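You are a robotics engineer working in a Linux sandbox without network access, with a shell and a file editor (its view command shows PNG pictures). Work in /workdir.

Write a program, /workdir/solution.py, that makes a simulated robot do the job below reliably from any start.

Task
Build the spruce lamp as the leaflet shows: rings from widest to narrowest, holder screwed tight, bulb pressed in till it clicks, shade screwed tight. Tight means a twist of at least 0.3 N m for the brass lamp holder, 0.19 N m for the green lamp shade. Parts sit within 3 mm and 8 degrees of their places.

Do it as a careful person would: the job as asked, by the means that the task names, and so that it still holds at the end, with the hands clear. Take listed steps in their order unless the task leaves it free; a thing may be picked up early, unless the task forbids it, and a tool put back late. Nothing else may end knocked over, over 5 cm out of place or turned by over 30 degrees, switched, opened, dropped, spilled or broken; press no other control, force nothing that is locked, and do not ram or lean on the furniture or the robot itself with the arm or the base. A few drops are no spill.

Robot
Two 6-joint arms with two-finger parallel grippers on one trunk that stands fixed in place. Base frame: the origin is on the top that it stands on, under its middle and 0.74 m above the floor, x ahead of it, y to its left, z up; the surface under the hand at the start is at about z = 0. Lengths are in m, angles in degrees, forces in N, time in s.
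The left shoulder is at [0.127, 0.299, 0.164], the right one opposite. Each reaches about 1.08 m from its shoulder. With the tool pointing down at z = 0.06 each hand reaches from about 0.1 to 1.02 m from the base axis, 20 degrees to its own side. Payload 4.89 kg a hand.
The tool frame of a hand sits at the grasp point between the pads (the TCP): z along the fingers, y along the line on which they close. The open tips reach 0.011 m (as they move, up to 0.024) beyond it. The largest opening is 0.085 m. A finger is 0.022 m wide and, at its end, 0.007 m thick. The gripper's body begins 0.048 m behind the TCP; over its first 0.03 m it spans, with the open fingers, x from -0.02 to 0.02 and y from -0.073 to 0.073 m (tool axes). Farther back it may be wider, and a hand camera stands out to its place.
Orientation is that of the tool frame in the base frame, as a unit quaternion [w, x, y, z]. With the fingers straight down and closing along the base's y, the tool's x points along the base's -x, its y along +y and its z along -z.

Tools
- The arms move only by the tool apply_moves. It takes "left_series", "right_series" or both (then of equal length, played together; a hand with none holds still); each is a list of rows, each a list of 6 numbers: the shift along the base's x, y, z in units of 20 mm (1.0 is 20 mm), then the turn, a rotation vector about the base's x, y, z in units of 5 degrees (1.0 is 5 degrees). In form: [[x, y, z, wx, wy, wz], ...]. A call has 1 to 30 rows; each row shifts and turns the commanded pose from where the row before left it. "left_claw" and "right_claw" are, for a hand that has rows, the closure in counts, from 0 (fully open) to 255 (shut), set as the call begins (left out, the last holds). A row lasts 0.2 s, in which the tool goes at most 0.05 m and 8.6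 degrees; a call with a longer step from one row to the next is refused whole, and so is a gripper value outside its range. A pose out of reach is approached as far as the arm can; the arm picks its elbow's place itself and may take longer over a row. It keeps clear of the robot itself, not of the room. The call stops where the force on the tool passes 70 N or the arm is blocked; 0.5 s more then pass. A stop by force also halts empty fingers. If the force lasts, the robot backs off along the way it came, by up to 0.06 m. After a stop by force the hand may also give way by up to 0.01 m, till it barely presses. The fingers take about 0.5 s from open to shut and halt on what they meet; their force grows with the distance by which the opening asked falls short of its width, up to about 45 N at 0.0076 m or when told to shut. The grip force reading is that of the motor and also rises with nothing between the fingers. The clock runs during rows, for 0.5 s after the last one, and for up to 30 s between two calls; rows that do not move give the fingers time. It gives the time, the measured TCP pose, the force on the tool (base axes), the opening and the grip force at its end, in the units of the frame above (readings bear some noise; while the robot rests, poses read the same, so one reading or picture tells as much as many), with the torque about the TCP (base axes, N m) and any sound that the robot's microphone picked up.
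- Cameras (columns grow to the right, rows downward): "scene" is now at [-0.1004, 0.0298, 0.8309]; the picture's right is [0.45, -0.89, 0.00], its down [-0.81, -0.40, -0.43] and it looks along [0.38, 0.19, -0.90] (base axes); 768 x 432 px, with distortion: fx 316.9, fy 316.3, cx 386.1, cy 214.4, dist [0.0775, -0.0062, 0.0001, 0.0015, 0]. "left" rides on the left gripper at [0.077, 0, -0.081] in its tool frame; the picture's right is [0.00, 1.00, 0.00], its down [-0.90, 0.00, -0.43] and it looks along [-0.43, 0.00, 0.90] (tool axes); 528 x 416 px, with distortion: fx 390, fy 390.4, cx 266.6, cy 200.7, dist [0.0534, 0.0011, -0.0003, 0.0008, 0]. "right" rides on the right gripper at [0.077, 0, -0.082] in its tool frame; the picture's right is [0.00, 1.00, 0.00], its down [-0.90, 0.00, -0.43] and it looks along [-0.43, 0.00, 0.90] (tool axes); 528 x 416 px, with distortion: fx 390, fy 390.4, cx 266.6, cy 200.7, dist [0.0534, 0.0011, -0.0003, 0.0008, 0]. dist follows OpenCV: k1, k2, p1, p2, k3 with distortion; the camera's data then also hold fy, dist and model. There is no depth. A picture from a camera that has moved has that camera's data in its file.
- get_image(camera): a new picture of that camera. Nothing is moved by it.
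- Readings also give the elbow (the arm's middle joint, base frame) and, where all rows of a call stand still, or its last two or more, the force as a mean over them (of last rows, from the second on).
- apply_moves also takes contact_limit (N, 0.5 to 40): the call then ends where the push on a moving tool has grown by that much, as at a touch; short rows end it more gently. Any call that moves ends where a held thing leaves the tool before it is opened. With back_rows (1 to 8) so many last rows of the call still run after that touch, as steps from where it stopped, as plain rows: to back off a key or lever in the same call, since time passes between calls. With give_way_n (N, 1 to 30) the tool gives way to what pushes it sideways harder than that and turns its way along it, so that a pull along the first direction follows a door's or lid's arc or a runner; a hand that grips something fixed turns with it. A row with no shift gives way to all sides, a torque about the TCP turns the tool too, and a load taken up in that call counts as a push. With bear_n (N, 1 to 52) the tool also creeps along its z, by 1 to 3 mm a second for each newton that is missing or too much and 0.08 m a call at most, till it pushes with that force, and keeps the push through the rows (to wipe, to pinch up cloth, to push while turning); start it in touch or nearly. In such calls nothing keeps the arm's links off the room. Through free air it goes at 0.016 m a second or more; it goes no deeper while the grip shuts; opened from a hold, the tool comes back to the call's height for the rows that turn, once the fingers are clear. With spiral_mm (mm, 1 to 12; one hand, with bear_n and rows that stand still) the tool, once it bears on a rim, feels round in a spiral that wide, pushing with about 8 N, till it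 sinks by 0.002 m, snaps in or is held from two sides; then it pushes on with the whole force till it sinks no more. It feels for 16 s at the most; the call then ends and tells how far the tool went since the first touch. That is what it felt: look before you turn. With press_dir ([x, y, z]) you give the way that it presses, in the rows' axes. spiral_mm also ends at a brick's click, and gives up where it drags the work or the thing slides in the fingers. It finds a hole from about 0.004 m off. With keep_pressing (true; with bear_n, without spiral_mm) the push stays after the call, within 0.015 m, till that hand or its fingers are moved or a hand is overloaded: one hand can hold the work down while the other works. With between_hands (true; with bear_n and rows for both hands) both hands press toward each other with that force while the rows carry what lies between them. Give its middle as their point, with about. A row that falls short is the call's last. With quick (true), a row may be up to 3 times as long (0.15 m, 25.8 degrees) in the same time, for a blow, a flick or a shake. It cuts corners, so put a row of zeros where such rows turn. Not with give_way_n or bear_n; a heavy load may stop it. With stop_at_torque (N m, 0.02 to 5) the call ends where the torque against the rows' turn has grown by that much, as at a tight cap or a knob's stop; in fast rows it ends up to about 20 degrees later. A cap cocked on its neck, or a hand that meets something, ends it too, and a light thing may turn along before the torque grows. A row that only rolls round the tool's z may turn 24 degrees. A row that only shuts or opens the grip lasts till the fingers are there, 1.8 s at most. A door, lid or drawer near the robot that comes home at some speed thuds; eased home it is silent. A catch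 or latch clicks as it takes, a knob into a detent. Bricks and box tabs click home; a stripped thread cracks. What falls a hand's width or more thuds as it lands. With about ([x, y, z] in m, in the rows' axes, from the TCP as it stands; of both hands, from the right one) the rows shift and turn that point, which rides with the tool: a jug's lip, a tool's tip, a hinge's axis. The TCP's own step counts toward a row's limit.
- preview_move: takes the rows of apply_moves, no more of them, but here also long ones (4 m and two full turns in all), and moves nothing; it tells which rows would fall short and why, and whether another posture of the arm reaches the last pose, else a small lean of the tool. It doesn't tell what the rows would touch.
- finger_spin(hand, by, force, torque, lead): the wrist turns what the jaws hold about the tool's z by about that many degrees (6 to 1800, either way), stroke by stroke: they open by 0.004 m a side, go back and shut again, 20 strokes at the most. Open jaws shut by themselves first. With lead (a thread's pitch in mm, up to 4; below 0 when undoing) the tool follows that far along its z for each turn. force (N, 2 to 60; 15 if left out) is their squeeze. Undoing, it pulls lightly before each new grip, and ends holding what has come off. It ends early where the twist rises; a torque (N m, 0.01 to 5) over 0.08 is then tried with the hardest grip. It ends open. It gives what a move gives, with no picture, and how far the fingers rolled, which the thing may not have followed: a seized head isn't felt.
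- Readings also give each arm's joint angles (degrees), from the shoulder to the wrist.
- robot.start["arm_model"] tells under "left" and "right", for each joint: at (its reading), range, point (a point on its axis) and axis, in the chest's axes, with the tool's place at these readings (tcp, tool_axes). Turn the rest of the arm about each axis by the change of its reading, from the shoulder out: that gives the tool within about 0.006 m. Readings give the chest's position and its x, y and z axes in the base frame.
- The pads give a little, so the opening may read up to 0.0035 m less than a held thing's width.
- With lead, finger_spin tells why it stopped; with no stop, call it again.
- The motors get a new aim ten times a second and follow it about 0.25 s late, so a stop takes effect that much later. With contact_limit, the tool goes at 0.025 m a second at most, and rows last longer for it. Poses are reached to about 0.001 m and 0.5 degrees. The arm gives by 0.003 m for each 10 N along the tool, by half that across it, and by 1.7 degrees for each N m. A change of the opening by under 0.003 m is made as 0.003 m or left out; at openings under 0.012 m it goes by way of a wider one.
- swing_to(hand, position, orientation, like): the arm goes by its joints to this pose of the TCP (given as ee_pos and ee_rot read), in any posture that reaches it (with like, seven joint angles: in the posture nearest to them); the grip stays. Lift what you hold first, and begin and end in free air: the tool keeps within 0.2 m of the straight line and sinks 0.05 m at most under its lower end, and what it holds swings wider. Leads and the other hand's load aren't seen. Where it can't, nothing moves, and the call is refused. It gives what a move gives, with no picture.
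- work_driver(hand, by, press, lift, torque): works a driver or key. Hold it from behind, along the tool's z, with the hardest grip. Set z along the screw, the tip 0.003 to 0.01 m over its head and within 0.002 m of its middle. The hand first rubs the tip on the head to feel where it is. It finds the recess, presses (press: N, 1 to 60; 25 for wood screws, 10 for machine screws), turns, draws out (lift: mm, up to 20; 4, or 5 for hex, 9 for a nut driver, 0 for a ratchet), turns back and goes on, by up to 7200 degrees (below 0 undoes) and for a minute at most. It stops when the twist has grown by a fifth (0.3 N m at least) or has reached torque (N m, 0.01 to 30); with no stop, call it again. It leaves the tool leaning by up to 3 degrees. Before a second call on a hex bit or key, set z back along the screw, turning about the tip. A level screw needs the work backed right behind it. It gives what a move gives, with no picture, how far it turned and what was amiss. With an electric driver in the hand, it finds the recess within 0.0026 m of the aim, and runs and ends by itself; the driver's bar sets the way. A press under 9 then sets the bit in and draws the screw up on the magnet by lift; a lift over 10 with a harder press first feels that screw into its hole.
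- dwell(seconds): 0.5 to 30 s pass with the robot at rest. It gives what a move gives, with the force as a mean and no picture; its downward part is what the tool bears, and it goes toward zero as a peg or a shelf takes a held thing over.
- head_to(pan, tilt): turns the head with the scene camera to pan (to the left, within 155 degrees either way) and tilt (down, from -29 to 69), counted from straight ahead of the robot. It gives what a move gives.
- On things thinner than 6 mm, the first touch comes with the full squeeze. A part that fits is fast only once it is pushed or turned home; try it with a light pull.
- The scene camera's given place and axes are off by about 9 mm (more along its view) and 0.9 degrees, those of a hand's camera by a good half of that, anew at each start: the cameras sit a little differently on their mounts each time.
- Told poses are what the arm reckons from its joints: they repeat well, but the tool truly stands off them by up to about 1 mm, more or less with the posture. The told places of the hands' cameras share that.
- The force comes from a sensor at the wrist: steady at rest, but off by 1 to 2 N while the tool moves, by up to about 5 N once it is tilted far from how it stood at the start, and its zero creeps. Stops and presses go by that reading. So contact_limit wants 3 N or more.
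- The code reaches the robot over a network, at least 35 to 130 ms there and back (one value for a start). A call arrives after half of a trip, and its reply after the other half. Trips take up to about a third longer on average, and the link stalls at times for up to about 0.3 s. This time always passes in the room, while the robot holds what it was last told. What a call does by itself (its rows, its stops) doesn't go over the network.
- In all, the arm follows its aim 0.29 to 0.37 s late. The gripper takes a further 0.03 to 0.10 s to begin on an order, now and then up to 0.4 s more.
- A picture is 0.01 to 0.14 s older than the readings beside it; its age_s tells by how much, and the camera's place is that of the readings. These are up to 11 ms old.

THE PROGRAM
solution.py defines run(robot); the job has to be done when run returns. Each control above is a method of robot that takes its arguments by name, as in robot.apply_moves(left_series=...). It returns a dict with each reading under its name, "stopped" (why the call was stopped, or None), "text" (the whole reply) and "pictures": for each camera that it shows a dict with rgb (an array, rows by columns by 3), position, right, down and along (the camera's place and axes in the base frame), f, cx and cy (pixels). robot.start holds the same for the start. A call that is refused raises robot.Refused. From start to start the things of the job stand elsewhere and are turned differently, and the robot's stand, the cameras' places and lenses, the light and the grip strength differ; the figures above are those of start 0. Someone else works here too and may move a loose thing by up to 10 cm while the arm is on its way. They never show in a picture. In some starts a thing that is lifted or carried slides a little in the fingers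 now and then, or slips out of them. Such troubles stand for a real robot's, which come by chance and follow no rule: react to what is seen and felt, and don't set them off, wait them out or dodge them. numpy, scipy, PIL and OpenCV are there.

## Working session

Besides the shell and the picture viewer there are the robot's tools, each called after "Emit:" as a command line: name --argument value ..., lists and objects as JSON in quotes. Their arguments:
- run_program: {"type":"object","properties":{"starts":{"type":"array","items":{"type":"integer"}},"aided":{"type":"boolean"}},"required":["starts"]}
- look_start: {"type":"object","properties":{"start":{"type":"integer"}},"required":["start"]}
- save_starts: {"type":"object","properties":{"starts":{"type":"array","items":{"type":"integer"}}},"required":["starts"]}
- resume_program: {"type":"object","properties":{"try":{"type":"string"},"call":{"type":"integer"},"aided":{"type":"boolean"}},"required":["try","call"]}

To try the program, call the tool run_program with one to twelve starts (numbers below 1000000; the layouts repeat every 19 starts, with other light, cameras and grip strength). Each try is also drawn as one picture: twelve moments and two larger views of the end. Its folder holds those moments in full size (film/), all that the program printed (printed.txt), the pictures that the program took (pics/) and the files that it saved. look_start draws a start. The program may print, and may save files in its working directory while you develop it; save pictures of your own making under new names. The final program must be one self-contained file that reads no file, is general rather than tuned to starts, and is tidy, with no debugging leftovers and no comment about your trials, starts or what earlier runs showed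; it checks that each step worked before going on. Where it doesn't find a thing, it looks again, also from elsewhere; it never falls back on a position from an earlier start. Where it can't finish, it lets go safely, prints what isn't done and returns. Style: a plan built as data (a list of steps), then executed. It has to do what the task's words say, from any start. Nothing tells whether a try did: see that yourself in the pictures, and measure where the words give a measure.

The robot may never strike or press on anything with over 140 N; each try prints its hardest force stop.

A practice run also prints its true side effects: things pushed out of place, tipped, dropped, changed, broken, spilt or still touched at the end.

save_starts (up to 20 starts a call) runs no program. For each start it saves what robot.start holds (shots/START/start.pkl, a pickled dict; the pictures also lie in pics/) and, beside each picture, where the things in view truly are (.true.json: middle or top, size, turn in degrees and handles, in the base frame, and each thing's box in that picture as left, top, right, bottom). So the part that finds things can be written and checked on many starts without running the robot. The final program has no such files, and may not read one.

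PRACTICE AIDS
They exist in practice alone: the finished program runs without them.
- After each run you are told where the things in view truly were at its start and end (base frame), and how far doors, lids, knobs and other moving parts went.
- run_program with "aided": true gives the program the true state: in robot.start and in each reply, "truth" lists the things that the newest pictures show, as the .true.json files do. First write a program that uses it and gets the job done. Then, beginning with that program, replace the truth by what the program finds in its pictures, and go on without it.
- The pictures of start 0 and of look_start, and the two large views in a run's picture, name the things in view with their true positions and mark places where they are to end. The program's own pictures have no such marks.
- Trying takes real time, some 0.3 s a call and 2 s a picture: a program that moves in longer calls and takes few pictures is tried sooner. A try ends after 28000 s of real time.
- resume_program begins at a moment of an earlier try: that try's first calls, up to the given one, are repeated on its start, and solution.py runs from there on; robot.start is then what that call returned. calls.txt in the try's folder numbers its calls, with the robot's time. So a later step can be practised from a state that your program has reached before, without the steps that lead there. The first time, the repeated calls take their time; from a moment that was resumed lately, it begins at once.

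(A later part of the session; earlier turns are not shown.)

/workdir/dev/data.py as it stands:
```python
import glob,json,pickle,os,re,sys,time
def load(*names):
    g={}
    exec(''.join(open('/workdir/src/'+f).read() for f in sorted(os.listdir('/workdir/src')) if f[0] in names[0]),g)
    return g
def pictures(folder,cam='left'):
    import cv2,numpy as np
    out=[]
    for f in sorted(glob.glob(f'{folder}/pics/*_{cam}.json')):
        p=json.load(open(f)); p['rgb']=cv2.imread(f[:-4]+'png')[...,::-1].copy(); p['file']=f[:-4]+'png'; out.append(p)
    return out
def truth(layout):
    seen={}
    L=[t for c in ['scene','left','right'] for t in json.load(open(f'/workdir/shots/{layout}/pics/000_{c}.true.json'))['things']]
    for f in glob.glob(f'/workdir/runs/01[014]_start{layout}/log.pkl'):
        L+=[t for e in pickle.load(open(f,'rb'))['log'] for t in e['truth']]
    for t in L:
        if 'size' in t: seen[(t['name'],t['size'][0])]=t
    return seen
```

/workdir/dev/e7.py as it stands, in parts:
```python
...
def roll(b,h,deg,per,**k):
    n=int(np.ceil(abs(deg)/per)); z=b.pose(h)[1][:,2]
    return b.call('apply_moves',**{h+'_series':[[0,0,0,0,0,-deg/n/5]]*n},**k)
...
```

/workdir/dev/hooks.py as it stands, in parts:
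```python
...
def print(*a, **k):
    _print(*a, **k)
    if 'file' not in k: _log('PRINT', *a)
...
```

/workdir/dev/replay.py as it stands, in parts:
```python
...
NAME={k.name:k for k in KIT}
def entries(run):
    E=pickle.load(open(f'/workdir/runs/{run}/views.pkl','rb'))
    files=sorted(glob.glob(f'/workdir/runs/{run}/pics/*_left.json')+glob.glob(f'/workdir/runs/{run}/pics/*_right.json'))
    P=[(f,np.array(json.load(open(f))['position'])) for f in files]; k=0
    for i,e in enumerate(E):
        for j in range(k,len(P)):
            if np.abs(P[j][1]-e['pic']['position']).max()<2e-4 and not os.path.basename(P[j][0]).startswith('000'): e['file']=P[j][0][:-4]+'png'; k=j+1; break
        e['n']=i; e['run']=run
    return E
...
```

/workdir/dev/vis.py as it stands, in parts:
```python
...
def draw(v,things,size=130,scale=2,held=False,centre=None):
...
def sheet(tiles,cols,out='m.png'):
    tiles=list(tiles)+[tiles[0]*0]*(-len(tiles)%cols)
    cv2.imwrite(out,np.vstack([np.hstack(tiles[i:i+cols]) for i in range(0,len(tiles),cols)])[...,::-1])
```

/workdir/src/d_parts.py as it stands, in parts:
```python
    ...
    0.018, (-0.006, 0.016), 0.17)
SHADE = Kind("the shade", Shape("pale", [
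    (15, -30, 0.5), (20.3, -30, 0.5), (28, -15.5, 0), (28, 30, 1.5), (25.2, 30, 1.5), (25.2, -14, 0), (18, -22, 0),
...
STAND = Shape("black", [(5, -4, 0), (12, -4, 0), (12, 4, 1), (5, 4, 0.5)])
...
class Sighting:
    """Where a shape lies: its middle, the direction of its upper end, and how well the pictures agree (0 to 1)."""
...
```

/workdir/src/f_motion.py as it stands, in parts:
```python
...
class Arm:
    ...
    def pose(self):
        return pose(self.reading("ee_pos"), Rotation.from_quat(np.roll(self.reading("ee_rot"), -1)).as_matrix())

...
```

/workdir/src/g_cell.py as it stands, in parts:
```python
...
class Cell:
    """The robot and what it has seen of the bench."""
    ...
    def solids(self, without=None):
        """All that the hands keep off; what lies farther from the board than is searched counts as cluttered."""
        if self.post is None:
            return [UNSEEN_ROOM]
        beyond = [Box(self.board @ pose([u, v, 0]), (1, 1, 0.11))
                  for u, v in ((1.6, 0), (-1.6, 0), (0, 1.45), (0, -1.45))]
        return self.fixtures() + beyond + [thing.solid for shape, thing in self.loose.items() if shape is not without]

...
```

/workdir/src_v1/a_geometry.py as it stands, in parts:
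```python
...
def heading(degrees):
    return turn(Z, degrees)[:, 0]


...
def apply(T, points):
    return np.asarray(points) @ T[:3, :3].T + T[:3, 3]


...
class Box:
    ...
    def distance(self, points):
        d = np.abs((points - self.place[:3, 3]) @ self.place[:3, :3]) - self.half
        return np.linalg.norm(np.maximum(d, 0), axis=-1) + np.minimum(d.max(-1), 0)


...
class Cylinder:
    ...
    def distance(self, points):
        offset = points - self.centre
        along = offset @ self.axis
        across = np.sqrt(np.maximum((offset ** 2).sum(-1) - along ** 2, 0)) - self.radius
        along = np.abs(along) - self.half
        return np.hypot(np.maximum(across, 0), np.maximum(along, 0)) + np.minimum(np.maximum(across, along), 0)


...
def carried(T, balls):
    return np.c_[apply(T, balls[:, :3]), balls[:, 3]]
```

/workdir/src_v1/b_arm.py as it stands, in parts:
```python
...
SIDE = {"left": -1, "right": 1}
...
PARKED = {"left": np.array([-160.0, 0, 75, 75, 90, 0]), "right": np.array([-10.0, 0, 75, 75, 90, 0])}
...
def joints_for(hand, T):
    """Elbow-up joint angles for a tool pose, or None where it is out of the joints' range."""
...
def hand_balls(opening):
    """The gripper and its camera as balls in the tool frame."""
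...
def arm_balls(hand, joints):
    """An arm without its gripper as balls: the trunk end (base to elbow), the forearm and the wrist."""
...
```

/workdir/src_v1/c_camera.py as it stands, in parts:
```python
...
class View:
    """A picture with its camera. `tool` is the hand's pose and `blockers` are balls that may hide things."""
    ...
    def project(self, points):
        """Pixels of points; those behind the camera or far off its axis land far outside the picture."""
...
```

View /workdir/m.png

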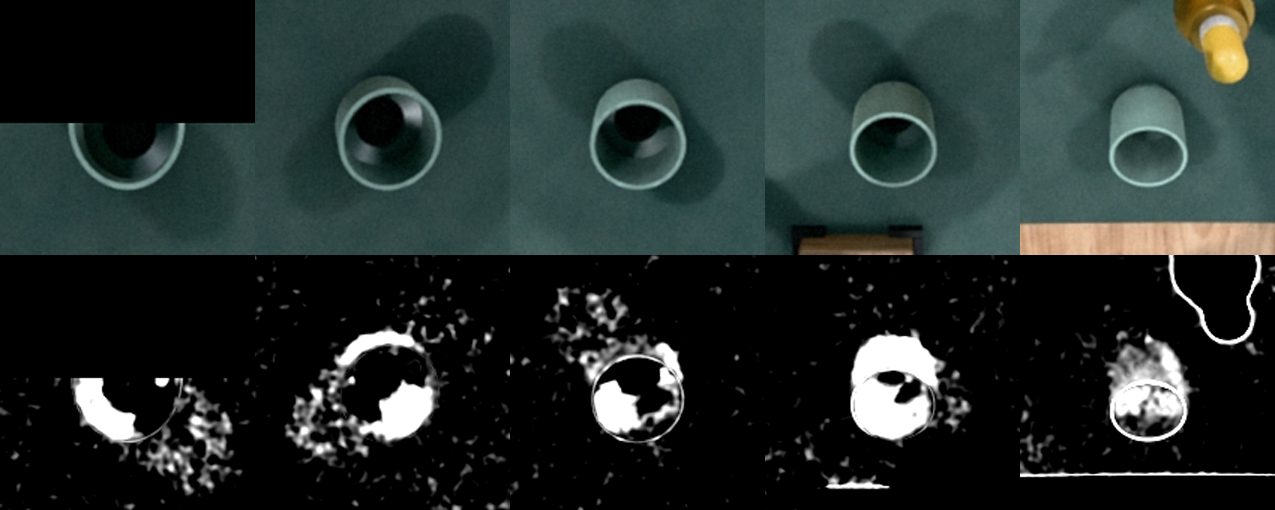

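```bash
cd /workdir && awk '/approach left the bulb/{f=1} f' runs/016_start15/log.txt | head -12 | cut -c1-200; cat > dev/t.py <<'E'
from replay import *
for run,name in (('016_start1','ring 4'),('016_start15','the shade')):
    last=None
    for e in pickle.load(open(f'runs/{run}/views.pkl','rb')):
        t=e['truth'].get(name)
        if t and t['centre']!=last and t['centre'][2]<0.05: print(run,e['clock'],e['by'],t['centre'],t['tilt'],t['yaw']); last=t['centre']
# who gets moved, and how
for run in sorted(glob.glob('runs/01[456]_*')):
    last={}
    for e in pickle.load(open(f'{run}/views.pkl','rb')):
        if e['held']: last.pop(e['held'][0],None)
        for n,t in e['truth'].items():
            if e['held'] and e['held'][0]==n: continue
            if n in last and np.linalg.norm(np.subtract(t['centre'],last[n]['centre']))>0.01 and t['centre'][2]<0.05: print(run[5:],e['clock'],n,last[n]['centre'],last[n]['tilt'],last[n]['yaw'],'->',t['centre'],t['tilt'],t['yaw'])
            last[n]=t
E
python dev/t.py
```

```text
 346.0 approach left the bulb lean 10 in hand [-4.9 -0.  20.3] [56.4  0. ] spare 16
 351.7 send set_opening ['left_claw']   p [304.6  59.7  39.9] roll -158 F [0.8 0.2 0.8] Tz 0.0 w 0.0176
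 353.7 measure_grip #46 the bulb in hand [-4.4 -0.  19.6] [56.5 -0.2] tilt 90.9 score 0.56 err [ 0.9 -0.4  0.4] true tilt 90
 362.6 measure_grip #47 the bulb in hand [-4.3 -0.6 22.6] [56.4  4.8] tilt 4.8 score 0.54 err [ 0.1 -0.7  0. ] true tilt 2
 366.8 send follow ['contact_limit'] stopped in row 7 (left hand): the force on the tool changed   p [326.6 209.9 185.1] roll 4 F [ 3.2 -5.8 -1.1] Tz -0.24 w 0.0173
 370.6 send lower_onto_lamp ['bear_n', 'spiral_mm', 'press_dir'] stopped in row 2 (left hand): it sank and bears again, or is  p [327.4 208.2 179. ] roll 5 F [ 3.  -3.8 -0.5] Tz -0.31 w 0.0173 | stopp
 370.6 lower_onto_lamp z 0.1717 F [ 3.  -3.8 -0.5]
 402.1 sight_on_lamp #48 the bulb z 0.1726 tilt 0.3 score 0.55 err [-1.2 -0.   1.6] true tilt 0
 403.7 sight_on_lamp #49 the bulb z 0.1726 tilt 0.3 score 0.59 err [-1.1 -0.1  1.6] true tilt 0
 423.9 send press_till_click []  snap p [306.9 217.4 214.8] roll -1 F [-3.3  0.2 29.4] Tz -0.02 w 0.0
 431.9 approach left the shade lean 21 in hand [ 9.2 -0.  17.6] [-43.9   0. ] spare 16
 435.2 send follow ['contact_limit'] stopped in row 13 (left hand): the force on the tool changed  p [310.9 -76.1  69.1] roll 0 F [ 0.5 -0.4  0.1] Tz 0.0 w 0.072
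016_start1 10.1 tour [0.247, 0.333, 0.02] 0 -95.0
016_start15 12.5 tour [0.294, -0.057, 0.031] 71 91.0
016_start15 444.0 tour [0.296, -0.059, 0.03] 75 84.0
014_start6 109.6 None [0.475, 0.023, 0.133] 0 -132.0 -> [0.29, 0.25, 0.01] 0 -133.0
014_start6 222.0 None [0.475, 0.023, 0.133] 0 -132.0 -> [0.29, 0.25, 0.01] 0 -133.0
014_start6 391.0 None [0.475, 0.023, 0.133] 0 -132.0 -> [0.29, 0.25, 0.01] 0 -133.0
015_start0 374.6 None [0.503, 0.063, 0.133] 0 -133.0 -> [0.298, 0.241, 0.01] 0 -134.0
015_start10 19.4 None [0.536, 0.066, 0.133] 0 -140.0 -> [0.36, 0.277, 0.01] 0 -139.0
015_start10 49.0 ring 1 [0.329, 0.44, 0.016] 17 21.0 -> [0.356, 0.494, 0.008] 0 -34.0
015_start10 95.5 None [0.536, 0.066, 0.133] 0 -140.0 -> [0.36, 0.277, 0.01] 0 -139.0
015_start10 269.0 ring 5 [0.167, 0.305, 0.016] 90 37.0 -> [0.436, 0.415, 0.02] 0 60.0
015_start10 1649.4 None [0.536, 0.066, 0.133] 0 -140.0 -> [0.36, 0.277, 0.01] 0 -139.0
015_start11 48.3 None [0.536, 0.112, 0.133] 0 -128.0 -> [0.314, 0.305, 0.01] 0 -129.0
015_start11 76.0 None [0.536, 0.112, 0.133] 0 -128.0 -> [0.314, 0.305, 0.01] 0 -129.0
015_start11 216.5 None [0.536, 0.112, 0.133] 0 -128.0 -> [0.314, 0.305, 0.01] 0 -129.0
015_start14 22.5 None [0.501, 0.004, 0.133] 0 -140.0 -> [0.368, 0.283, 0.01] 0 -139.0
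015_start14 109.0 None [0.501, 0.004, 0.133] 0 -140.0 -> [0.368, 0.283, 0.01] 0 -139.0
015_start14 357.3 bulb [0.466, 0.176, 0.009] 90 149.0 -> [0.491, 0.162, 0.009] 90 -29.0
015_start14 357.3 None [0.501, 0.004, 0.133] 0 -140.0 -> [0.368, 0.283, 0.01] 0 -139.0
015_start14 369.1 None [0.501, 0.004, 0.133] 0 -140.0 -> [0.368, 0.283, 0.01] 0 -139.0
015_start14 387.4 None [0.501, 0.004, 0.133] 0 -140.0 -> [0.368, 0.283, 0.01] 0 -139.0
015_start14 432.2 None [0.501, 0.004, 0.133] 0 -140.0 -> [0.368, 0.283, 0.01] 0 -139.0
015_start14 485.4 None [0.501, 0.004, 0.133] 0 -140.0 -> [0.368, 0.283, 0.01] 0 -139.0
015_start14 497.3 None [0.501, 0.004, 0.133] 0 -140.0 -> [0.368, 0.283, 0.01] 0 -139.0
015_start14 529.0 None [0.501, 0.004, 0.133] 0 -140.0 -> [0.368, 0.283, 0.01] 0 -139.0
015_start14 559.9 None [0.501, 0.004, 0.133] 0 -140.0 -> [0.368, 0.283, 0.01] 0 -139.0
015_start14 607.0 None [0.501, 0.004, 0.133] 0 -140.0 -> [0.368, 0.283, 0.01] 0 -139.0
015_start14 618.9 None [0.501, 0.004, 0.133] 0 -140.0 -> [0.368, 0.283, 0.01] 0 -139.0
015_start14 652.3 None [0.501, 0.004, 0.133] 0 -140.0 -> [0.368, 0.283, 0.01] 0 -139.0
015_start16 23.3 None [0.567, 0.051, 0.133] 0 -141.0 -> [0.313, 0.215, 0.01] 0 -138.0
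015_start16 75.5 None [0.567, 0.051, 0.133] 0 -141.0 -> [0.313, 0.215, 0.01] 0 -138.0
015_start16 105.0 None [0.567, 0.051, 0.133] 0 -141.0 -> [0.313, 0.215, 0.01] 0 -138.0
015_start16 159.7 None [0.567, 0.051, 0.133] 0 -141.0 -> [0.313, 0.215, 0.01] 0 -138.0
015_start16 359.1 None [0.567, 0.051, 0.133] 0 -141.0 -> [0.313, 0.215, 0.01] 0 -138.0
015_start16 370.5 None [0.567, 0.051, 0.133] 0 -141.0 -> [0.313, 0.215, 0.01] 0 -138.0
015_start16 422.5 None [0.567, 0.051, 0.133] 0 -141.0 -> [0.314, 0.215, 0.01] 0 -138.0
015_start16 433.9 None [0.567, 0.051, 0.133] 0 -141.0 -> [0.314, 0.215, 0.01] 0 -138.0
015_start16 479.7 None [0.567, 0.051, 0.133] 0 -141.0 -> [0.313, 0.215, 0.01] 0 -138.0
015_start16 491.3 None [0.567, 0.051, 0.133] 0 -141.0 -> [0.313, 0.215, 0.01] 0 -138.0
015_start16 537.6 None [0.567, 0.051, 0.133] 0 -141.0 -> [0.313, 0.215, 0.01] 0 -138.0
015_start16 549.1 None [0.567, 0.051, 0.133] 0 -141.0 -> [0.313, 0.215, 0.01] 0 -138.0
015_start16 584.5 bulb [0.408, 0.323, 0.021] 90 105.0 -> [0.41, 0.244, 0.021] 90 -70.0
015_start16 584.5 None [0.567, 0.051, 0.133] 0 -141.0 -> [0.313, 0.215, 0.01] 0 -138.0
015_start16 595.9 None [0.567, 0.051, 0.133] 0 -141.0 -> [0.313, 0.215, 0.01] 0 -138.0
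015_start16 632.3 None [0.567, 0.051, 0.133] 0 -141.0 -> [0.313, 0.215, 0.01] 0 -138.0
015_start17 22.7 None [0.548, 0.002, 0.133] 0 -140.0 -> [0.35, 0.228, 0.01] 0 -141.0
015_start17 48.7 None [0.548, 0.002, 0.133] 0 -140.0 -> [0.716, 0.19, -0.184] 0 -141.0
015_start17 134.2 None [0.548, 0.002, 0.133] 0 -140.0 -> [0.716, 0.19, -0.184] 0 -141.0
015_start17 160.9 ring 5 [0.161, 0.254, 0.016] 33 -104.0 -> [0.153, 0.32, 0.011] 10 124.0
015_start17 181.1 None [0.548, 0.002, 0.133] 0 -140.0 -> [0.35, 0.228, 0.01] 0 -141.0
015_start17 209.2 None [0.548, 0.002, 0.133] 0 -140.0 -> [0.35, 0.228, 0.01] 0 -141.0
015_start17 240.8 None [0.548, 0.002, 0.133] 0 -140.0 -> [0.35, 0.228, 0.01] 0 -141.0
015_start17 270.6 None [0.548, 0.002, 0.133] 0 -140.0 -> [0.35, 0.228, 0.01] 0 -141.0
015_start17 297.6 None [0.548, 0.002, 0.133] 0 -140.0 -> [0.35, 0.228, 0.01] 0 -141.0
015_start17 328.2 None [0.548, 0.002, 0.133] 0 -140.0 -> [0.35, 0.228, 0.01] 0 -141.0
015_start17 355.0 None [0.548, 0.002, 0.133] 0 -140.0 -> [0.35, 0.228, 0.01] 0 -141.0
015_start2 23.3 None [0.467, 0.034, 0.133] 0 -137.0 -> [0.269, 0.246, 0.01] 0 -137.0
015_start2 91.6 None [0.467, 0.034, 0.133] 0 -137.0 -> [0.269, 0.246, 0.01] 0 -137.0
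015_start2 135.6 None [0.467, 0.034, 0.133] 0 -137.0 -> [0.269, 0.246, 0.01] 0 -137.0
015_start2 189.1 None [0.467, 0.034, 0.133] 0 -137.0 -> [0.269, 0.246, 0.01] 0 -137.0
015_start2 231.9 None [0.467, 0.034, 0.133] 0 -137.0 -> [0.269, 0.246, 0.01] 0 -137.0
015_start2 280.2 None [0.467, 0.034, 0.133] 0 -137.0 -> [0.269, 0.246, 0.01] 0 -137.0
015_start3 24.1 None [0.452, -0.019, 0.133] 0 -136.0 -> [0.304, 0.238, 0.01] 0 -135.0
015_start3 222.6 None [0.452, -0.019, 0.133] 0 -136.0 -> [0.304, 0.238, 0.01] 0 -135.0
015_start3 362.9 None [0.452, -0.019, 0.133] 0 -136.0 -> [0.304, 0.238, 0.01] 0 -135.0
015_start4 153.9 None [0.518, 0.019, 0.133] 0 -133.0 -> [0.314, 0.206, 0.01] 0 -133.0
015_start4 309.7 ring 6 [0.418, 0.407, 0.02] 0 9.0 -> [0.363, 0.372, 0.02] 0 9.0
015_start5 24.3 None [0.573, 0.184, 0.133] 0 -128.0 -> [0.297, 0.29, 0.01] 0 -129.0
015_start5 66.7 ring 1 [0.372, 0.379, 0.02] 0 138.0 -> [0.425, 0.355, 0.02] 0 137.0
015_start5 66.7 None [0.573, 0.184, 0.133] 0 -128.0 -> [0.297, 0.29, 0.01] 0 -129.0
015_start5 78.8 None [0.573, 0.184, 0.133] 0 -128.0 -> [0.297, 0.29, 0.01] 0 -129.0
015_start5 131.5 None [0.573, 0.184, 0.133] 0 -128.0 -> [0.297, 0.29, 0.01] 0 -129.0
015_start5 162.5 None [0.573, 0.184, 0.133] 0 -128.0 -> [0.297, 0.29, 0.01] 0 -129.0
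015_start5 231.2 None [0.573, 0.184, 0.133] 0 -128.0 -> [0.297, 0.29, 0.01] 0 -129.0
015_start5 243.4 None [0.573, 0.184, 0.133] 0 -128.0 -> [0.297, 0.29, 0.01] 0 -129.0
015_start5 275.9 None [0.573, 0.184, 0.133] 0 -128.0 -> [0.297, 0.29, 0.01] 0 -129.0
015_start5 288.2 None [0.573, 0.184, 0.133] 0 -128.0 -> [0.297, 0.29, 0.01] 0 -129.0
015_start5 332.2 None [0.573, 0.184, 0.133] 0 -128.0 -> [0.297, 0.29, 0.01] 0 -129.0
015_start5 344.3 None [0.573, 0.184, 0.133] 0 -128.0 -> [0.297, 0.29, 0.01] 0 -129.0
015_start5 405.6 None [0.573, 0.184, 0.133] 0 -128.0 -> [0.297, 0.29, 0.01] 0 -129.0
015_start5 417.8 None [0.573, 0.184, 0.133] 0 -128.0 -> [0.297, 0.29, 0.01] 0 -129.0
015_start5 455.2 None [0.573, 0.184, 0.133] 0 -128.0 -> [0.297, 0.29, 0.01] 0 -129.0
015_start5 467.3 None [0.573, 0.184, 0.133] 0 -128.0 -> [0.297, 0.29, 0.01] 0 -129.0
015_start7 24.6 None [0.494, 0.013, 0.133] 0 -138.0 -> [0.298, 0.236, 0.01] 0 -137.0
015_start7 81.8 None [0.494, 0.013, 0.133] 0 -138.0 -> [0.298, 0.236, 0.01] 0 -137.0
015_start7 115.2 None [0.494, 0.013, 0.133] 0 -138.0 -> [0.298, 0.236, 0.01] 0 -137.0
015_start7 404.5 None [0.494, 0.013, 0.133] 0 -138.0 -> [0.298, 0.236, 0.01] 0 -137.0
015_start8 77.8 None [0.533, 0.057, 0.133] 0 -140.0 -> [0.345, 0.278, 0.01] 0 -140.0
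015_start8 137.1 None [0.533, 0.057, 0.133] 0 -140.0 -> [0.345, 0.278, 0.01] 0 -140.0
015_start8 190.8 None [0.533, 0.057, 0.133] 0 -140.0 -> [0.345, 0.278, 0.01] 0 -140.0
015_start8 233.5 None [0.533, 0.057, 0.133] 0 -140.0 -> [0.345, 0.278, 0.01] 0 -140.0
015_start8 263.2 None [0.533, 0.057, 0.133] 0 -140.0 -> [0.345, 0.278, 0.01] 0 -140.0
015_start8 291.7 None [0.533, 0.057, 0.133] 0 -140.0 -> [0.345, 0.278, 0.01] 0 -140.0
015_start8 349.3 None [0.533, 0.057, 0.133] 0 -140.0 -> [0.345, 0.278, 0.01] 0 -140.0
015_start8 406.0 None [0.533, 0.057, 0.133] 0 -140.0 -> [0.345, 0.278, 0.01] 0 -140.0
015_start8 434.9 None [0.533, 0.057, 0.133] 0 -140.0 -> [0.345, 0.278, 0.01] 0 -140.0
015_start8 463.3 None [0.533, 0.057, 0.133] 0 -140.0 -> [0.345, 0.278, 0.01] 0 -140.0
015_start8 490.8 None [0.533, 0.057, 0.133] 0 -140.0 -> [0.345, 0.278, 0.01] 0 -140.0
015_start8 519.6 None [0.533, 0.057, 0.133] 0 -140.0 -> [0.345, 0.278, 0.01] 0 -140.0
015_start8 548.8 None [0.533, 0.057, 0.133] 0 -140.0 -> [0.345, 0.278, 0.01] 0 -140.0
015_start8 576.2 None [0.533, 0.057, 0.133] 0 -140.0 -> [0.345, 0.278, 0.01] 0 -140.0
015_start8 605.8 None [0.533, 0.057, 0.133] 0 -140.0 -> [0.345, 0.278, 0.01] 0 -140.0
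016_start1 20.9 None [0.57, 0.065, 0.133] 0 -134.0 -> [0.364, 0.269, 0.01] 0 -134.0
016_start1 146.2 None [0.57, 0.065, 0.133] 0 -134.0 -> [0.364, 0.269, 0.01] 0 -134.0
016_start1 239.6 None [0.57, 0.065, 0.133] 0 -134.0 -> [0.364, 0.269, 0.01] 0 -134.0
016_start1 381.7 None [0.57, 0.065, 0.133] 0 -134.0 -> [0.364, 0.269, 0.01] 0 -135.0
016_start10 216.8 ring 5 [0.167, 0.305, 0.016] 90 37.0 -> [0.167, 0.127, 0.02] 0 75.0
016_start10 226.4 None [0.536, 0.066, 0.133] 0 -140.0 -> [0.36, 0.277, 0.01] 0 -139.0
016_start10 296.5 None [0.536, 0.066, 0.133] 0 -140.0 -> [0.36, 0.277, 0.01] 0 -139.0
016_start10 419.1 None [0.536, 0.066, 0.133] 0 -140.0 -> [0.36, 0.277, 0.01] 0 -139.0
016_start10 445.9 None [0.536, 0.066, 0.133] 0 -140.0 -> [0.36, 0.277, 0.01] 0 -139.0
016_start10 455.5 None [0.536, 0.066, 0.133] 0 -140.0 -> [0.36, 0.277, 0.01] 0 -139.0
016_start10 493.6 None [0.536, 0.066, 0.133] 0 -140.0 -> [0.36, 0.277, 0.01] 0 -139.0
016_start10 558.4 None [0.536, 0.066, 0.133] 0 -140.0 -> [0.36, 0.277, 0.01] 0 -139.0
016_start10 606.5 None [0.536, 0.066, 0.133] 0 -140.0 -> [0.36, 0.277, 0.01] 0 -139.0
016_start10 624.3 None [0.536, 0.066, 0.133] 0 -140.0 -> [0.36, 0.277, 0.01] 0 -139.0
016_start10 636.3 None [0.536, 0.066, 0.133] 0 -140.0 -> [0.36, 0.277, 0.01] 0 -139.0
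016_start10 680.8 None [0.536, 0.066, 0.133] 0 -140.0 -> [0.36, 0.277, 0.01] 0 -139.0
016_start10 728.8 None [0.536, 0.066, 0.133] 0 -140.0 -> [0.36, 0.277, 0.01] 0 -139.0
016_start10 793.4 None [0.536, 0.066, 0.133] 0 -140.0 -> [0.36, 0.277, 0.01] 0 -139.0
016_start10 838.9 None [0.536, 0.066, 0.133] 0 -140.0 -> [0.36, 0.277, 0.01] 0 -139.0
016_start10 848.4 None [0.536, 0.066, 0.133] 0 -140.0 -> [0.36, 0.277, 0.01] 0 -139.0
016_start10 860.4 None [0.536, 0.066, 0.133] 0 -140.0 -> [0.36, 0.277, 0.01] 0 -139.0
016_start10 964.9 None [0.536, 0.066, 0.133] 0 -140.0 -> [0.36, 0.277, 0.01] 0 -139.0
016_start10 1029.3 None [0.536, 0.066, 0.133] 0 -140.0 -> [0.36, 0.277, 0.01] 0 -139.0
016_start10 1074.0 None [0.536, 0.066, 0.133] 0 -140.0 -> [0.36, 0.277, 0.01] 0 -139.0
016_start10 1083.6 None [0.536, 0.066, 0.133] 0 -140.0 -> [0.36, 0.277, 0.01] 0 -139.0
016_start10 1095.5 None [0.536, 0.066, 0.133] 0 -140.0 -> [0.36, 0.277, 0.01] 0 -139.0
016_start10 1159.8 None [0.536, 0.066, 0.133] 0 -140.0 -> [0.36, 0.277, 0.01] 0 -139.0
016_start10 1208.2 None [0.536, 0.066, 0.133] 0 -140.0 -> [0.36, 0.277, 0.01] 0 -139.0
016_start10 1251.0 None [0.536, 0.066, 0.133] 0 -140.0 -> [0.36, 0.277, 0.01] 0 -139.0
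016_start10 1263.0 None [0.536, 0.066, 0.133] 0 -140.0 -> [0.36, 0.277, 0.01] 0 -139.0
016_start10 1311.6 None [0.536, 0.066, 0.133] 0 -140.0 -> [0.36, 0.277, 0.01] 0 -139.0
016_start10 1329.5 None [0.536, 0.066, 0.133] 0 -140.0 -> [0.36, 0.277, 0.01] 0 -139.0
016_start10 1394.3 None [0.536, 0.066, 0.133] 0 -140.0 -> [0.36, 0.277, 0.01] 0 -139.0
016_start10 1438.8 None [0.536, 0.066, 0.133] 0 -140.0 -> [0.36, 0.277, 0.01] 0 -139.0
016_start10 1448.4 None [0.536, 0.066, 0.133] 0 -140.0 -> [0.36, 0.277, 0.01] 0 -139.0
016_start10 1486.3 None [0.536, 0.066, 0.133] 0 -140.0 -> [0.36, 0.277, 0.01] 0 -139.0
016_start10 1550.2 None [0.536, 0.066, 0.133] 0 -140.0 -> [0.36, 0.277, 0.01] 0 -139.0
016_start10 1572.7 None [0.536, 0.066, 0.133] 0 -140.0 -> [0.36, 0.277, 0.01] 0 -139.0
016_start10 1616.8 None [0.536, 0.066, 0.133] 0 -140.0 -> [0.36, 0.277, 0.01] 0 -139.0
016_start10 1628.8 None [0.536, 0.066, 0.133] 0 -140.0 -> [0.36, 0.277, 0.01] 0 -139.0
016_start10 1677.2 None [0.536, 0.066, 0.133] 0 -140.0 -> [0.36, 0.277, 0.01] 0 -139.0
016_start10 1719.5 None [0.536, 0.066, 0.133] 0 -140.0 -> [0.36, 0.277, 0.01] 0 -139.0
016_start10 1782.9 None [0.536, 0.066, 0.133] 0 -140.0 -> [0.36, 0.277, 0.01] 0 -139.0
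016_start12 71.5 None [0.518, 0.032, 0.133] 0 -136.0 -> [0.318, 0.242, 0.01] 0 -136.0
016_start12 107.7 None [0.518, 0.032, 0.133] 0 -136.0 -> [0.318, 0.242, 0.01] 0 -136.0
016_start12 188.9 None [0.518, 0.032, 0.133] 0 -136.0 -> [0.318, 0.242, 0.01] 0 -136.0
016_start12 337.9 None [0.518, 0.032, 0.133] 0 -136.0 -> [0.318, 0.242, 0.01] 0 -136.0
016_start13 23.5 None [0.529, 0.008, 0.133] 0 -146.0 -> [0.351, 0.212, 0.01] 0 -141.0
016_start14 22.4 None [0.501, 0.004, 0.133] 0 -140.0 -> [0.368, 0.283, 0.01] 0 -139.0
016_start14 43.4 None [0.501, 0.004, 0.133] 0 -140.0 -> [0.368, 0.283, 0.01] 0 -139.0
016_start14 103.5 None [0.501, 0.004, 0.133] 0 -140.0 -> [0.368, 0.283, 0.01] 0 -139.0
016_start14 120.2 ring 3 [0.586, 0.483, 0.02] 0 -132.0 -> [0.497, 0.495, 0.02] 0 -127.0
016_start14 131.9 None [0.501, 0.004, 0.133] 0 -140.0 -> [0.368, 0.283, 0.01] 0 -139.0
016_start14 148.4 None [0.501, 0.004, 0.133] 0 -140.0 -> [0.368, 0.283, 0.01] 0 -139.0
016_start14 401.3 the bulb [0.466, 0.176, 0.009] 90 149.0 -> [0.478, 0.169, 0.009] 90 149.0
016_start14 401.3 None [0.501, 0.004, 0.133] 0 -140.0 -> [0.368, 0.283, 0.01] 0 -139.0
016_start14 405.8 None [0.501, 0.004, 0.133] 0 -140.0 -> [0.368, 0.283, 0.01] 0 -139.0
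016_start14 428.2 None [0.501, 0.004, 0.133] 0 -140.0 -> [0.368, 0.283, 0.01] 0 -139.0
016_start14 521.9 None [0.501, 0.004, 0.133] 0 -140.0 -> [0.368, 0.283, 0.01] 0 -139.0
016_start15 25.0 None [0.502, -0.048, 0.133] 0 -140.0 -> [0.326, 0.194, 0.01] 0 -141.0
016_start15 45.9 None [0.502, -0.048, 0.133] 0 -140.0 -> [0.326, 0.194, 0.01] 0 -141.0
016_start15 79.9 None [0.502, -0.048, 0.133] 0 -140.0 -> [0.326, 0.194, 0.01] 0 -141.0
016_start15 138.4 None [0.502, -0.048, 0.133] 0 -140.0 -> [0.326, 0.194, 0.01] 0 -141.0
016_start15 195.7 None [0.502, -0.048, 0.133] 0 -140.0 -> [0.326, 0.194, 0.01] 0 -141.0
016_start15 431.9 None [0.502, -0.048, 0.133] 0 -140.0 -> [0.325, 0.194, 0.01] 0 -141.0
016_start15 456.2 None [0.503, -0.05, 0.133] 0 -139.0 -> [0.325, 0.194, 0.01] 0 -141.0
016_start15 473.2 None [0.503, -0.05, 0.133] 0 -139.0 -> [0.325, 0.194, 0.01] 0 -141.0
016_start16 23.2 None [0.567, 0.051, 0.133] 0 -141.0 -> [0.313, 0.215, 0.01] 0 -138.0
016_start16 71.5 None [0.567, 0.051, 0.133] 0 -141.0 -> [0.313, 0.215, 0.01] 0 -138.0
016_start16 101.2 None [0.567, 0.051, 0.133] 0 -141.0 -> [0.313, 0.215, 0.01] 0 -138.0
016_start16 155.5 None [0.567, 0.051, 0.133] 0 -141.0 -> [0.313, 0.215, 0.01] 0 -138.0
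016_start16 389.2 None [0.567, 0.051, 0.133] 0 -141.0 -> [0.314, 0.215, 0.01] 0 -138.0
016_start16 419.2 the bulb [0.15, 0.068, 0.021] 90 60.0 -> [0.162, 0.134, 0.021] 90 -123.0
016_start16 419.2 None [0.567, 0.051, 0.133] 0 -141.0 -> [0.314, 0.215, 0.01] 0 -138.0
016_start16 430.4 None [0.567, 0.051, 0.133] 0 -141.0 -> [0.314, 0.215, 0.01] 0 -138.0
016_start16 477.5 None [0.567, 0.051, 0.133] 0 -141.0 -> [0.314, 0.215, 0.01] 0 -138.0
016_start16 488.7 None [0.567, 0.051, 0.133] 0 -141.0 -> [0.314, 0.215, 0.01] 0 -138.0
016_start16 599.3 None [0.567, 0.051, 0.133] 0 -141.0 -> [0.314, 0.215, 0.01] 0 -138.0
016_start16 610.5 None [0.567, 0.051, 0.133] 0 -141.0 -> [0.314, 0.215, 0.01] 0 -138.0
016_start16 676.9 None [0.567, 0.051, 0.133] 0 -141.0 -> [0.314, 0.215, 0.01] 0 -138.0
016_start16 688.2 None [0.567, 0.051, 0.133] 0 -141.0 -> [0.314, 0.215, 0.01] 0 -138.0
016_start16 765.6 None [0.567, 0.051, 0.133] 0 -141.0 -> [0.314, 0.215, 0.01] 0 -138.0
016_start18 21.6 None [0.553, 0.014, 0.133] 0 -139.0 -> [0.346, 0.234, 0.01] 0 -138.0
016_start18 42.6 None [0.553, 0.014, 0.133] 0 -139.0 -> [0.713, 0.213, -0.184] 0 -138.0
016_start18 69.7 None [0.553, 0.014, 0.133] 0 -139.0 -> [0.346, 0.234, 0.01] 0 -138.0
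016_start18 156.8 None [0.553, 0.014, 0.133] 0 -139.0 -> [0.713, 0.213, -0.184] 0 -138.0
016_start18 181.3 None [0.553, 0.014, 0.133] 0 -139.0 -> [0.713, 0.213, -0.184] 0 -138.0
016_start18 205.5 None [0.553, 0.014, 0.133] 0 -139.0 -> [0.713, 0.213, -0.184] 0 -138.0
016_start18 381.4 None [0.553, 0.014, 0.133] 0 -139.0 -> [0.345, 0.234, 0.01] 0 -138.0
016_start4 60.0 ring 1 [0.564, 0.332, 0.02] 0 90.0 -> [0.524, 0.333, 0.02] 0 90.0
016_start4 71.0 None [0.518, 0.019, 0.133] 0 -133.0 -> [0.314, 0.206, 0.01] 0 -133.0
016_start4 194.9 None [0.518, 0.019, 0.133] 0 -133.0 -> [0.314, 0.206, 0.01] 0 -133.0
016_start4 396.3 None [0.518, 0.019, 0.133] 0 -133.0 -> [0.314, 0.206, 0.01] 0 -133.0
016_start4 436.7 None [0.518, 0.019, 0.133] 0 -133.0 -> [0.314, 0.206, 0.01] 0 -133.0
016_start4 474.5 None [0.518, 0.019, 0.133] 0 -133.0 -> [0.314, 0.206, 0.01] 0 -133.0
016_start4 570.7 None [0.518, 0.019, 0.133] 0 -133.0 -> [0.314, 0.206, 0.01] 0 -133.0
016_start4 593.6 None [0.518, 0.019, 0.133] 0 -133.0 -> [0.314, 0.206, 0.01] 0 -133.0
016_start4 612.9 None [0.518, 0.019, 0.133] 0 -133.0 -> [0.314, 0.206, 0.01] 0 -133.0
016_start4 651.0 None [0.518, 0.019, 0.133] 0 -133.0 -> [0.314, 0.206, 0.01] 0 -133.0
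016_start4 674.6 None [0.518, 0.019, 0.133] 0 -133.0 -> [0.314, 0.206, 0.01] 0 -133.0
016_start4 715.0 None [0.518, 0.019, 0.133] 0 -133.0 -> [0.314, 0.206, 0.01] 0 -133.0
016_start4 726.0 None [0.518, 0.019, 0.133] 0 -133.0 -> [0.314, 0.206, 0.01] 0 -133.0
016_start5 24.3 None [0.573, 0.184, 0.133] 0 -128.0 -> [0.297, 0.29, 0.01] 0 -129.0
016_start5 73.3 None [0.573, 0.184, 0.133] 0 -128.0 -> [0.297, 0.29, 0.01] 0 -129.0
016_start5 104.2 None [0.573, 0.184, 0.133] 0 -128.0 -> [0.297, 0.29, 0.01] 0 -129.0
016_start5 249.1 None [0.573, 0.184, 0.133] 0 -128.0 -> [0.297, 0.29, 0.01] 0 -129.0
016_start5 261.0 None [0.573, 0.184, 0.133] 0 -128.0 -> [0.297, 0.29, 0.01] 0 -129.0
016_start5 302.1 None [0.573, 0.184, 0.133] 0 -128.0 -> [0.297, 0.29, 0.01] 0 -129.0
016_start8 72.2 None [0.533, 0.057, 0.133] 0 -140.0 -> [0.345, 0.278, 0.01] 0 -140.0
016_start8 131.5 None [0.533, 0.057, 0.133] 0 -140.0 -> [0.345, 0.278, 0.01] 0 -140.0
016_start8 184.5 None [0.533, 0.057, 0.133] 0 -140.0 -> [0.345, 0.278, 0.01] 0 -140.0
016_start8 215.5 None [0.533, 0.057, 0.133] 0 -140.0 -> [0.345, 0.278, 0.01] 0 -140.0
016_start9 23.9 None [0.574, 0.121, 0.133] 0 -133.0 -> [0.308, 0.244, 0.01] 0 -132.0
016_start9 45.4 None [0.574, 0.121, 0.133] 0 -133.0 -> [0.308, 0.244, 0.01] 0 -132.0
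016_start9 74.8 None [0.574, 0.121, 0.133] 0 -133.0 -> [0.308, 0.244, 0.01] 0 -132.0
016_start9 163.9 None [0.574, 0.121, 0.133] 0 -133.0 -> [0.308, 0.244, 0.01] 0 -132.0
016_start9 180.2 ring 5 [0.078, 0.066, 0.02] 0 -161.0 -> [0.131, 0.137, 0.02] 0 -156.0
016_start9 192.2 None [0.574, 0.121, 0.133] 0 -133.0 -> [0.308, 0.244, 0.01] 0 -132.0
016_start9 298.1 None [0.574, 0.121, 0.133] 0 -133.0 -> [0.308, 0.244, 0.01] 0 -132.0
016_start9 310.2 None [0.574, 0.121, 0.133] 0 -133.0 -> [0.308, 0.244, 0.01] 0 -132.0
016_start9 314.6 None [0.574, 0.121, 0.133] 0 -133.0 -> [0.308, 0.244, 0.01] 0 -132.0
016_start9 538.9 None [0.574, 0.121, 0.133] 0 -133.0 -> [0.308, 0.244, 0.01] 0 -132.0
016_start9 550.9 None [0.574, 0.121, 0.133] 0 -133.0 -> [0.308, 0.244, 0.01] 0 -132.0
016_start9 566.8 None [0.574, 0.121, 0.133] 0 -133.0 -> [0.308, 0.244, 0.01] 0 -132.0
016_start9 578.8 None [0.574, 0.121, 0.133] 0 -133.0 -> [0.308, 0.244, 0.01] 0 -132.0
016_start9 589.6 None [0.574, 0.121, 0.133] 0 -133.0 -> [0.308, 0.244, 0.01] 0 -132.0
016_start9 614.3 None [0.574, 0.121, 0.133] 0 -133.0 -> [0.308, 0.244, 0.01] 0 -132.0
016_start9 643.1 None [0.574, 0.121, 0.133] 0 -133.0 -> [0.308, 0.244, 0.01] 0 -132.0
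016_start9 658.8 None [0.574, 0.121, 0.133] 0 -133.0 -> [0.308, 0.244, 0.01] 0 -132.0
016_start9 670.8 None [0.574, 0.121, 0.133] 0 -133.0 -> [0.308, 0.244, 0.01] 0 -132.0
016_start9 681.6 None [0.574, 0.121, 0.133] 0 -133.0 -> [0.308, 0.244, 0.01] 0 -132.0
016_start9 705.0 None [0.574, 0.121, 0.133] 0 -133.0 -> [0.308, 0.244, 0.01] 0 -132.0
```

```bash
cd /workdir
cat > dev/cells.py <<'E'
from replay import *
class R: pass
def cell_of(e):
    r=R(); r.start=pickle.load(open('/workdir/shots/0/start.pkl','rb')); c=Cell(r)
    c.resting_balls={n:np.vstack(arm_balls(n,PARKED[n])) for n in SIDE}
    c.board,c.foot,c.leaflet,c.post=e['board'],e['foot'],Box(*e['leaflet']),e['post'][:2]
    c.loose={NAME[n].shape:Sighting(NAME[n].shape,*a) for n,a in e['loose'].items()}
    c.loose[STAND]=Sighting(STAND,apply(c.board,[-0.13,-0.06,0.004]),Z); c.built=[NAME[n] for n in e['built']]
    return c
def pkl(run): return pickle.load(open(f'/workdir/runs/{run}/views.pkl','rb'))
NAME.update({n[4:]:k for n,k in NAME.items() if n.startswith('the ')})
E
cat > dev/t.py <<'E'
from cells import *
for run,clock,p in (('016_start1',124.2,[270.4,326.6,83.3]),('016_start15',431.9,[310.9,-76.1,69.1])):
    e=min(pkl(run),key=lambda e:abs(e['clock']-clock)); c=cell_of(e); T=pose(np.array(p)/1000,e['tool'][:3,:3]); hb=hand_balls(e['opening'])
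    print(run,e['by'],(e['tool']*100).round(1)[:3].tolist())
    for i,s in enumerate(c.solids()):
        for nm,b in (('hand',carried(T,hb)),('arm',np.vstack(arm_balls('left',joints_for('left',T))))):
            d=s.distance(b[:,:3])-b[:,3]
            if d.min()<0.02 and i>1: print('  ',i,type(s).__name__,nm,round(d.min()*1000,1),(hb if nm=='hand' else b)[d.argmin()]*1000)
for run in sorted(glob.glob('runs/016*')):
    E=pkl(run[5:]); e=E[9]; t=[t for e in E[:8] for t in e['truth'].values() if 'leaflet' in t['name']][0]; P=e['leaflet'][0]
    print(run[5:],apply(np.linalg.inv(P),t['centre'])*1000,round(np.degrees(np.arctan2(P[1,0],P[0,0]))),t['yaw'],t['size'],t['foot_top_z'])
E
python dev/t.py | head -40
```

```text
016_start1 pick [[-89.5, 30.1, -32.9, 28.1], [28.3, 95.4, 10.4, 32.3], [34.5, 0.1, -93.9, 11.4]]
   4 Cylinder hand 11.5 [   0.    0. -100.   42.]
016_start15 pick [[-61.0, 75.7, -23.6, 32.4], [70.6, 65.4, 27.2, -9.1], [36.1, -0.1, -93.3, 11.7]]
   2 Box hand 10.8 [   0.    0. -100.   42.]
   17 Cylinder hand 10.9 [ -8.  -39.5  12.2   3.5]
016_start1 [ 1.1  9.9 80.3] -135 -134.0 [0.42, 0.193, 0.265] [0.0, 0.265]
016_start10 [-0.4 10.1 80. ] -140 -140.0 [0.42, 0.193, 0.265] [0.0, 0.265]
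016_start12 [ 1.7  9.9 80.4] -136 -136.0 [0.42, 0.193, 0.265] [0.0, 0.265]
016_start13 [-1.   9.6 80.9] -146 -146.0 [0.42, 0.193, 0.265] [0.0, 0.265]
016_start14 [ 0.2  9.7 80.7] -140 -140.0 [0.42, 0.193, 0.265] [0.0, 0.265]
016_start15 [-0.3  9.9 80.4] -140 -140.0 [0.42, 0.193, 0.265] [0.0, 0.265]
016_start16 [ 2.3  9.9 80.3] -141 -141.0 [0.42, 0.193, 0.265] [0.0, 0.265]
016_start18 [ 2.  10.4 79.5] -138 -139.0 [0.42, 0.193, 0.265] [0.0, 0.265]
016_start4 [-0.2 10.4 79.5] -133 -133.0 [0.42, 0.193, 0.265] [0.0, 0.265]
016_start5 [ 1.8  9.8 80.6] -128 -128.0 [0.42, 0.193, 0.265] [0.0, 0.265]
016_start8 [ 0.9  9.8 80.6] -140 -140.0 [0.42, 0.193, 0.265] [0.0, 0.265]
016_start9 [ 0.7  9.7 80.7] -133 -133.0 [0.42, 0.193, 0.265] [0.0, 0.265]
```

```bash
cd /workdir && cat > dev/t.py <<'E'
from cells import *
e=min(pkl('016_start15'),key=lambda e:abs(e['clock']-431.9)); c=cell_of(e); T=pose(np.array([310.9,-76.1,69.1])/1000,e['tool'][:3,:3])
for z in (-0.06,-0.08,-0.1,-0.12,-0.14,-0.16,-0.2):
    P=np.array([r*heading(a)+z*Z for r in np.arange(0.02,0.12,0.001) for a in range(0,360,5)]); hit=P[c.leaflet.distance(apply(T,P))<0]
    print(z,hit[0]*1000 if len(hit) else None)
tiles=[]
for s in (13,3,7,16):
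    st=pickle.load(open(f'shots/{s}/start.pkl','rb')); v=View(st['pictures']['scene'])
    for h in ('left','right'):
        T=pose(st[h+'_ee_pos'],Rotation.from_quat(np.roll(st[h+'_ee_rot'],-1)).as_matrix()); px=v.project(apply(T,[0,0,-0.1]))
        if 30<px[1]<400: tiles.append(draw(v,[],130,2.5,centre=apply(T,[0,0,-0.09])))
for run in ('016_start1','016_start13'):
    print(sorted(os.listdir(f'runs/{run}/film'))[:14])
sheet(tiles[:4],4)
E
python dev/t.py | head -40
```

```text
-0.06 [-47.8   4.2 -60. ]
-0.08 [-50.8   4.4 -80. ]
-0.1 [ -53.8    4.7 -100. ]
-0.12 [ -56.8    5.  -120. ]
-0.14 [ -59.8    5.2 -140. ]
-0.16 [ -63.    0. -160.]
-0.2 [ -69.7    6.1 -200. ]
['00_0s.png', '01_23s.png', '02_52s.png', '03_72s.png', '04_103s.png', '05_131s.png', '06_168s.png', '07_219s.png', '08_273s.png', '09_321s.png', '10_399s.png', '11_482s.png']
['00_0s.png', '01_26s.png', '02_50s.png', '03_76s.png', '04_103s.png', '05_136s.png', '06_169s.png', '07_210s.png', '08_262s.png', '09_325s.png', '10_385s.png', '11_470s.png']
```

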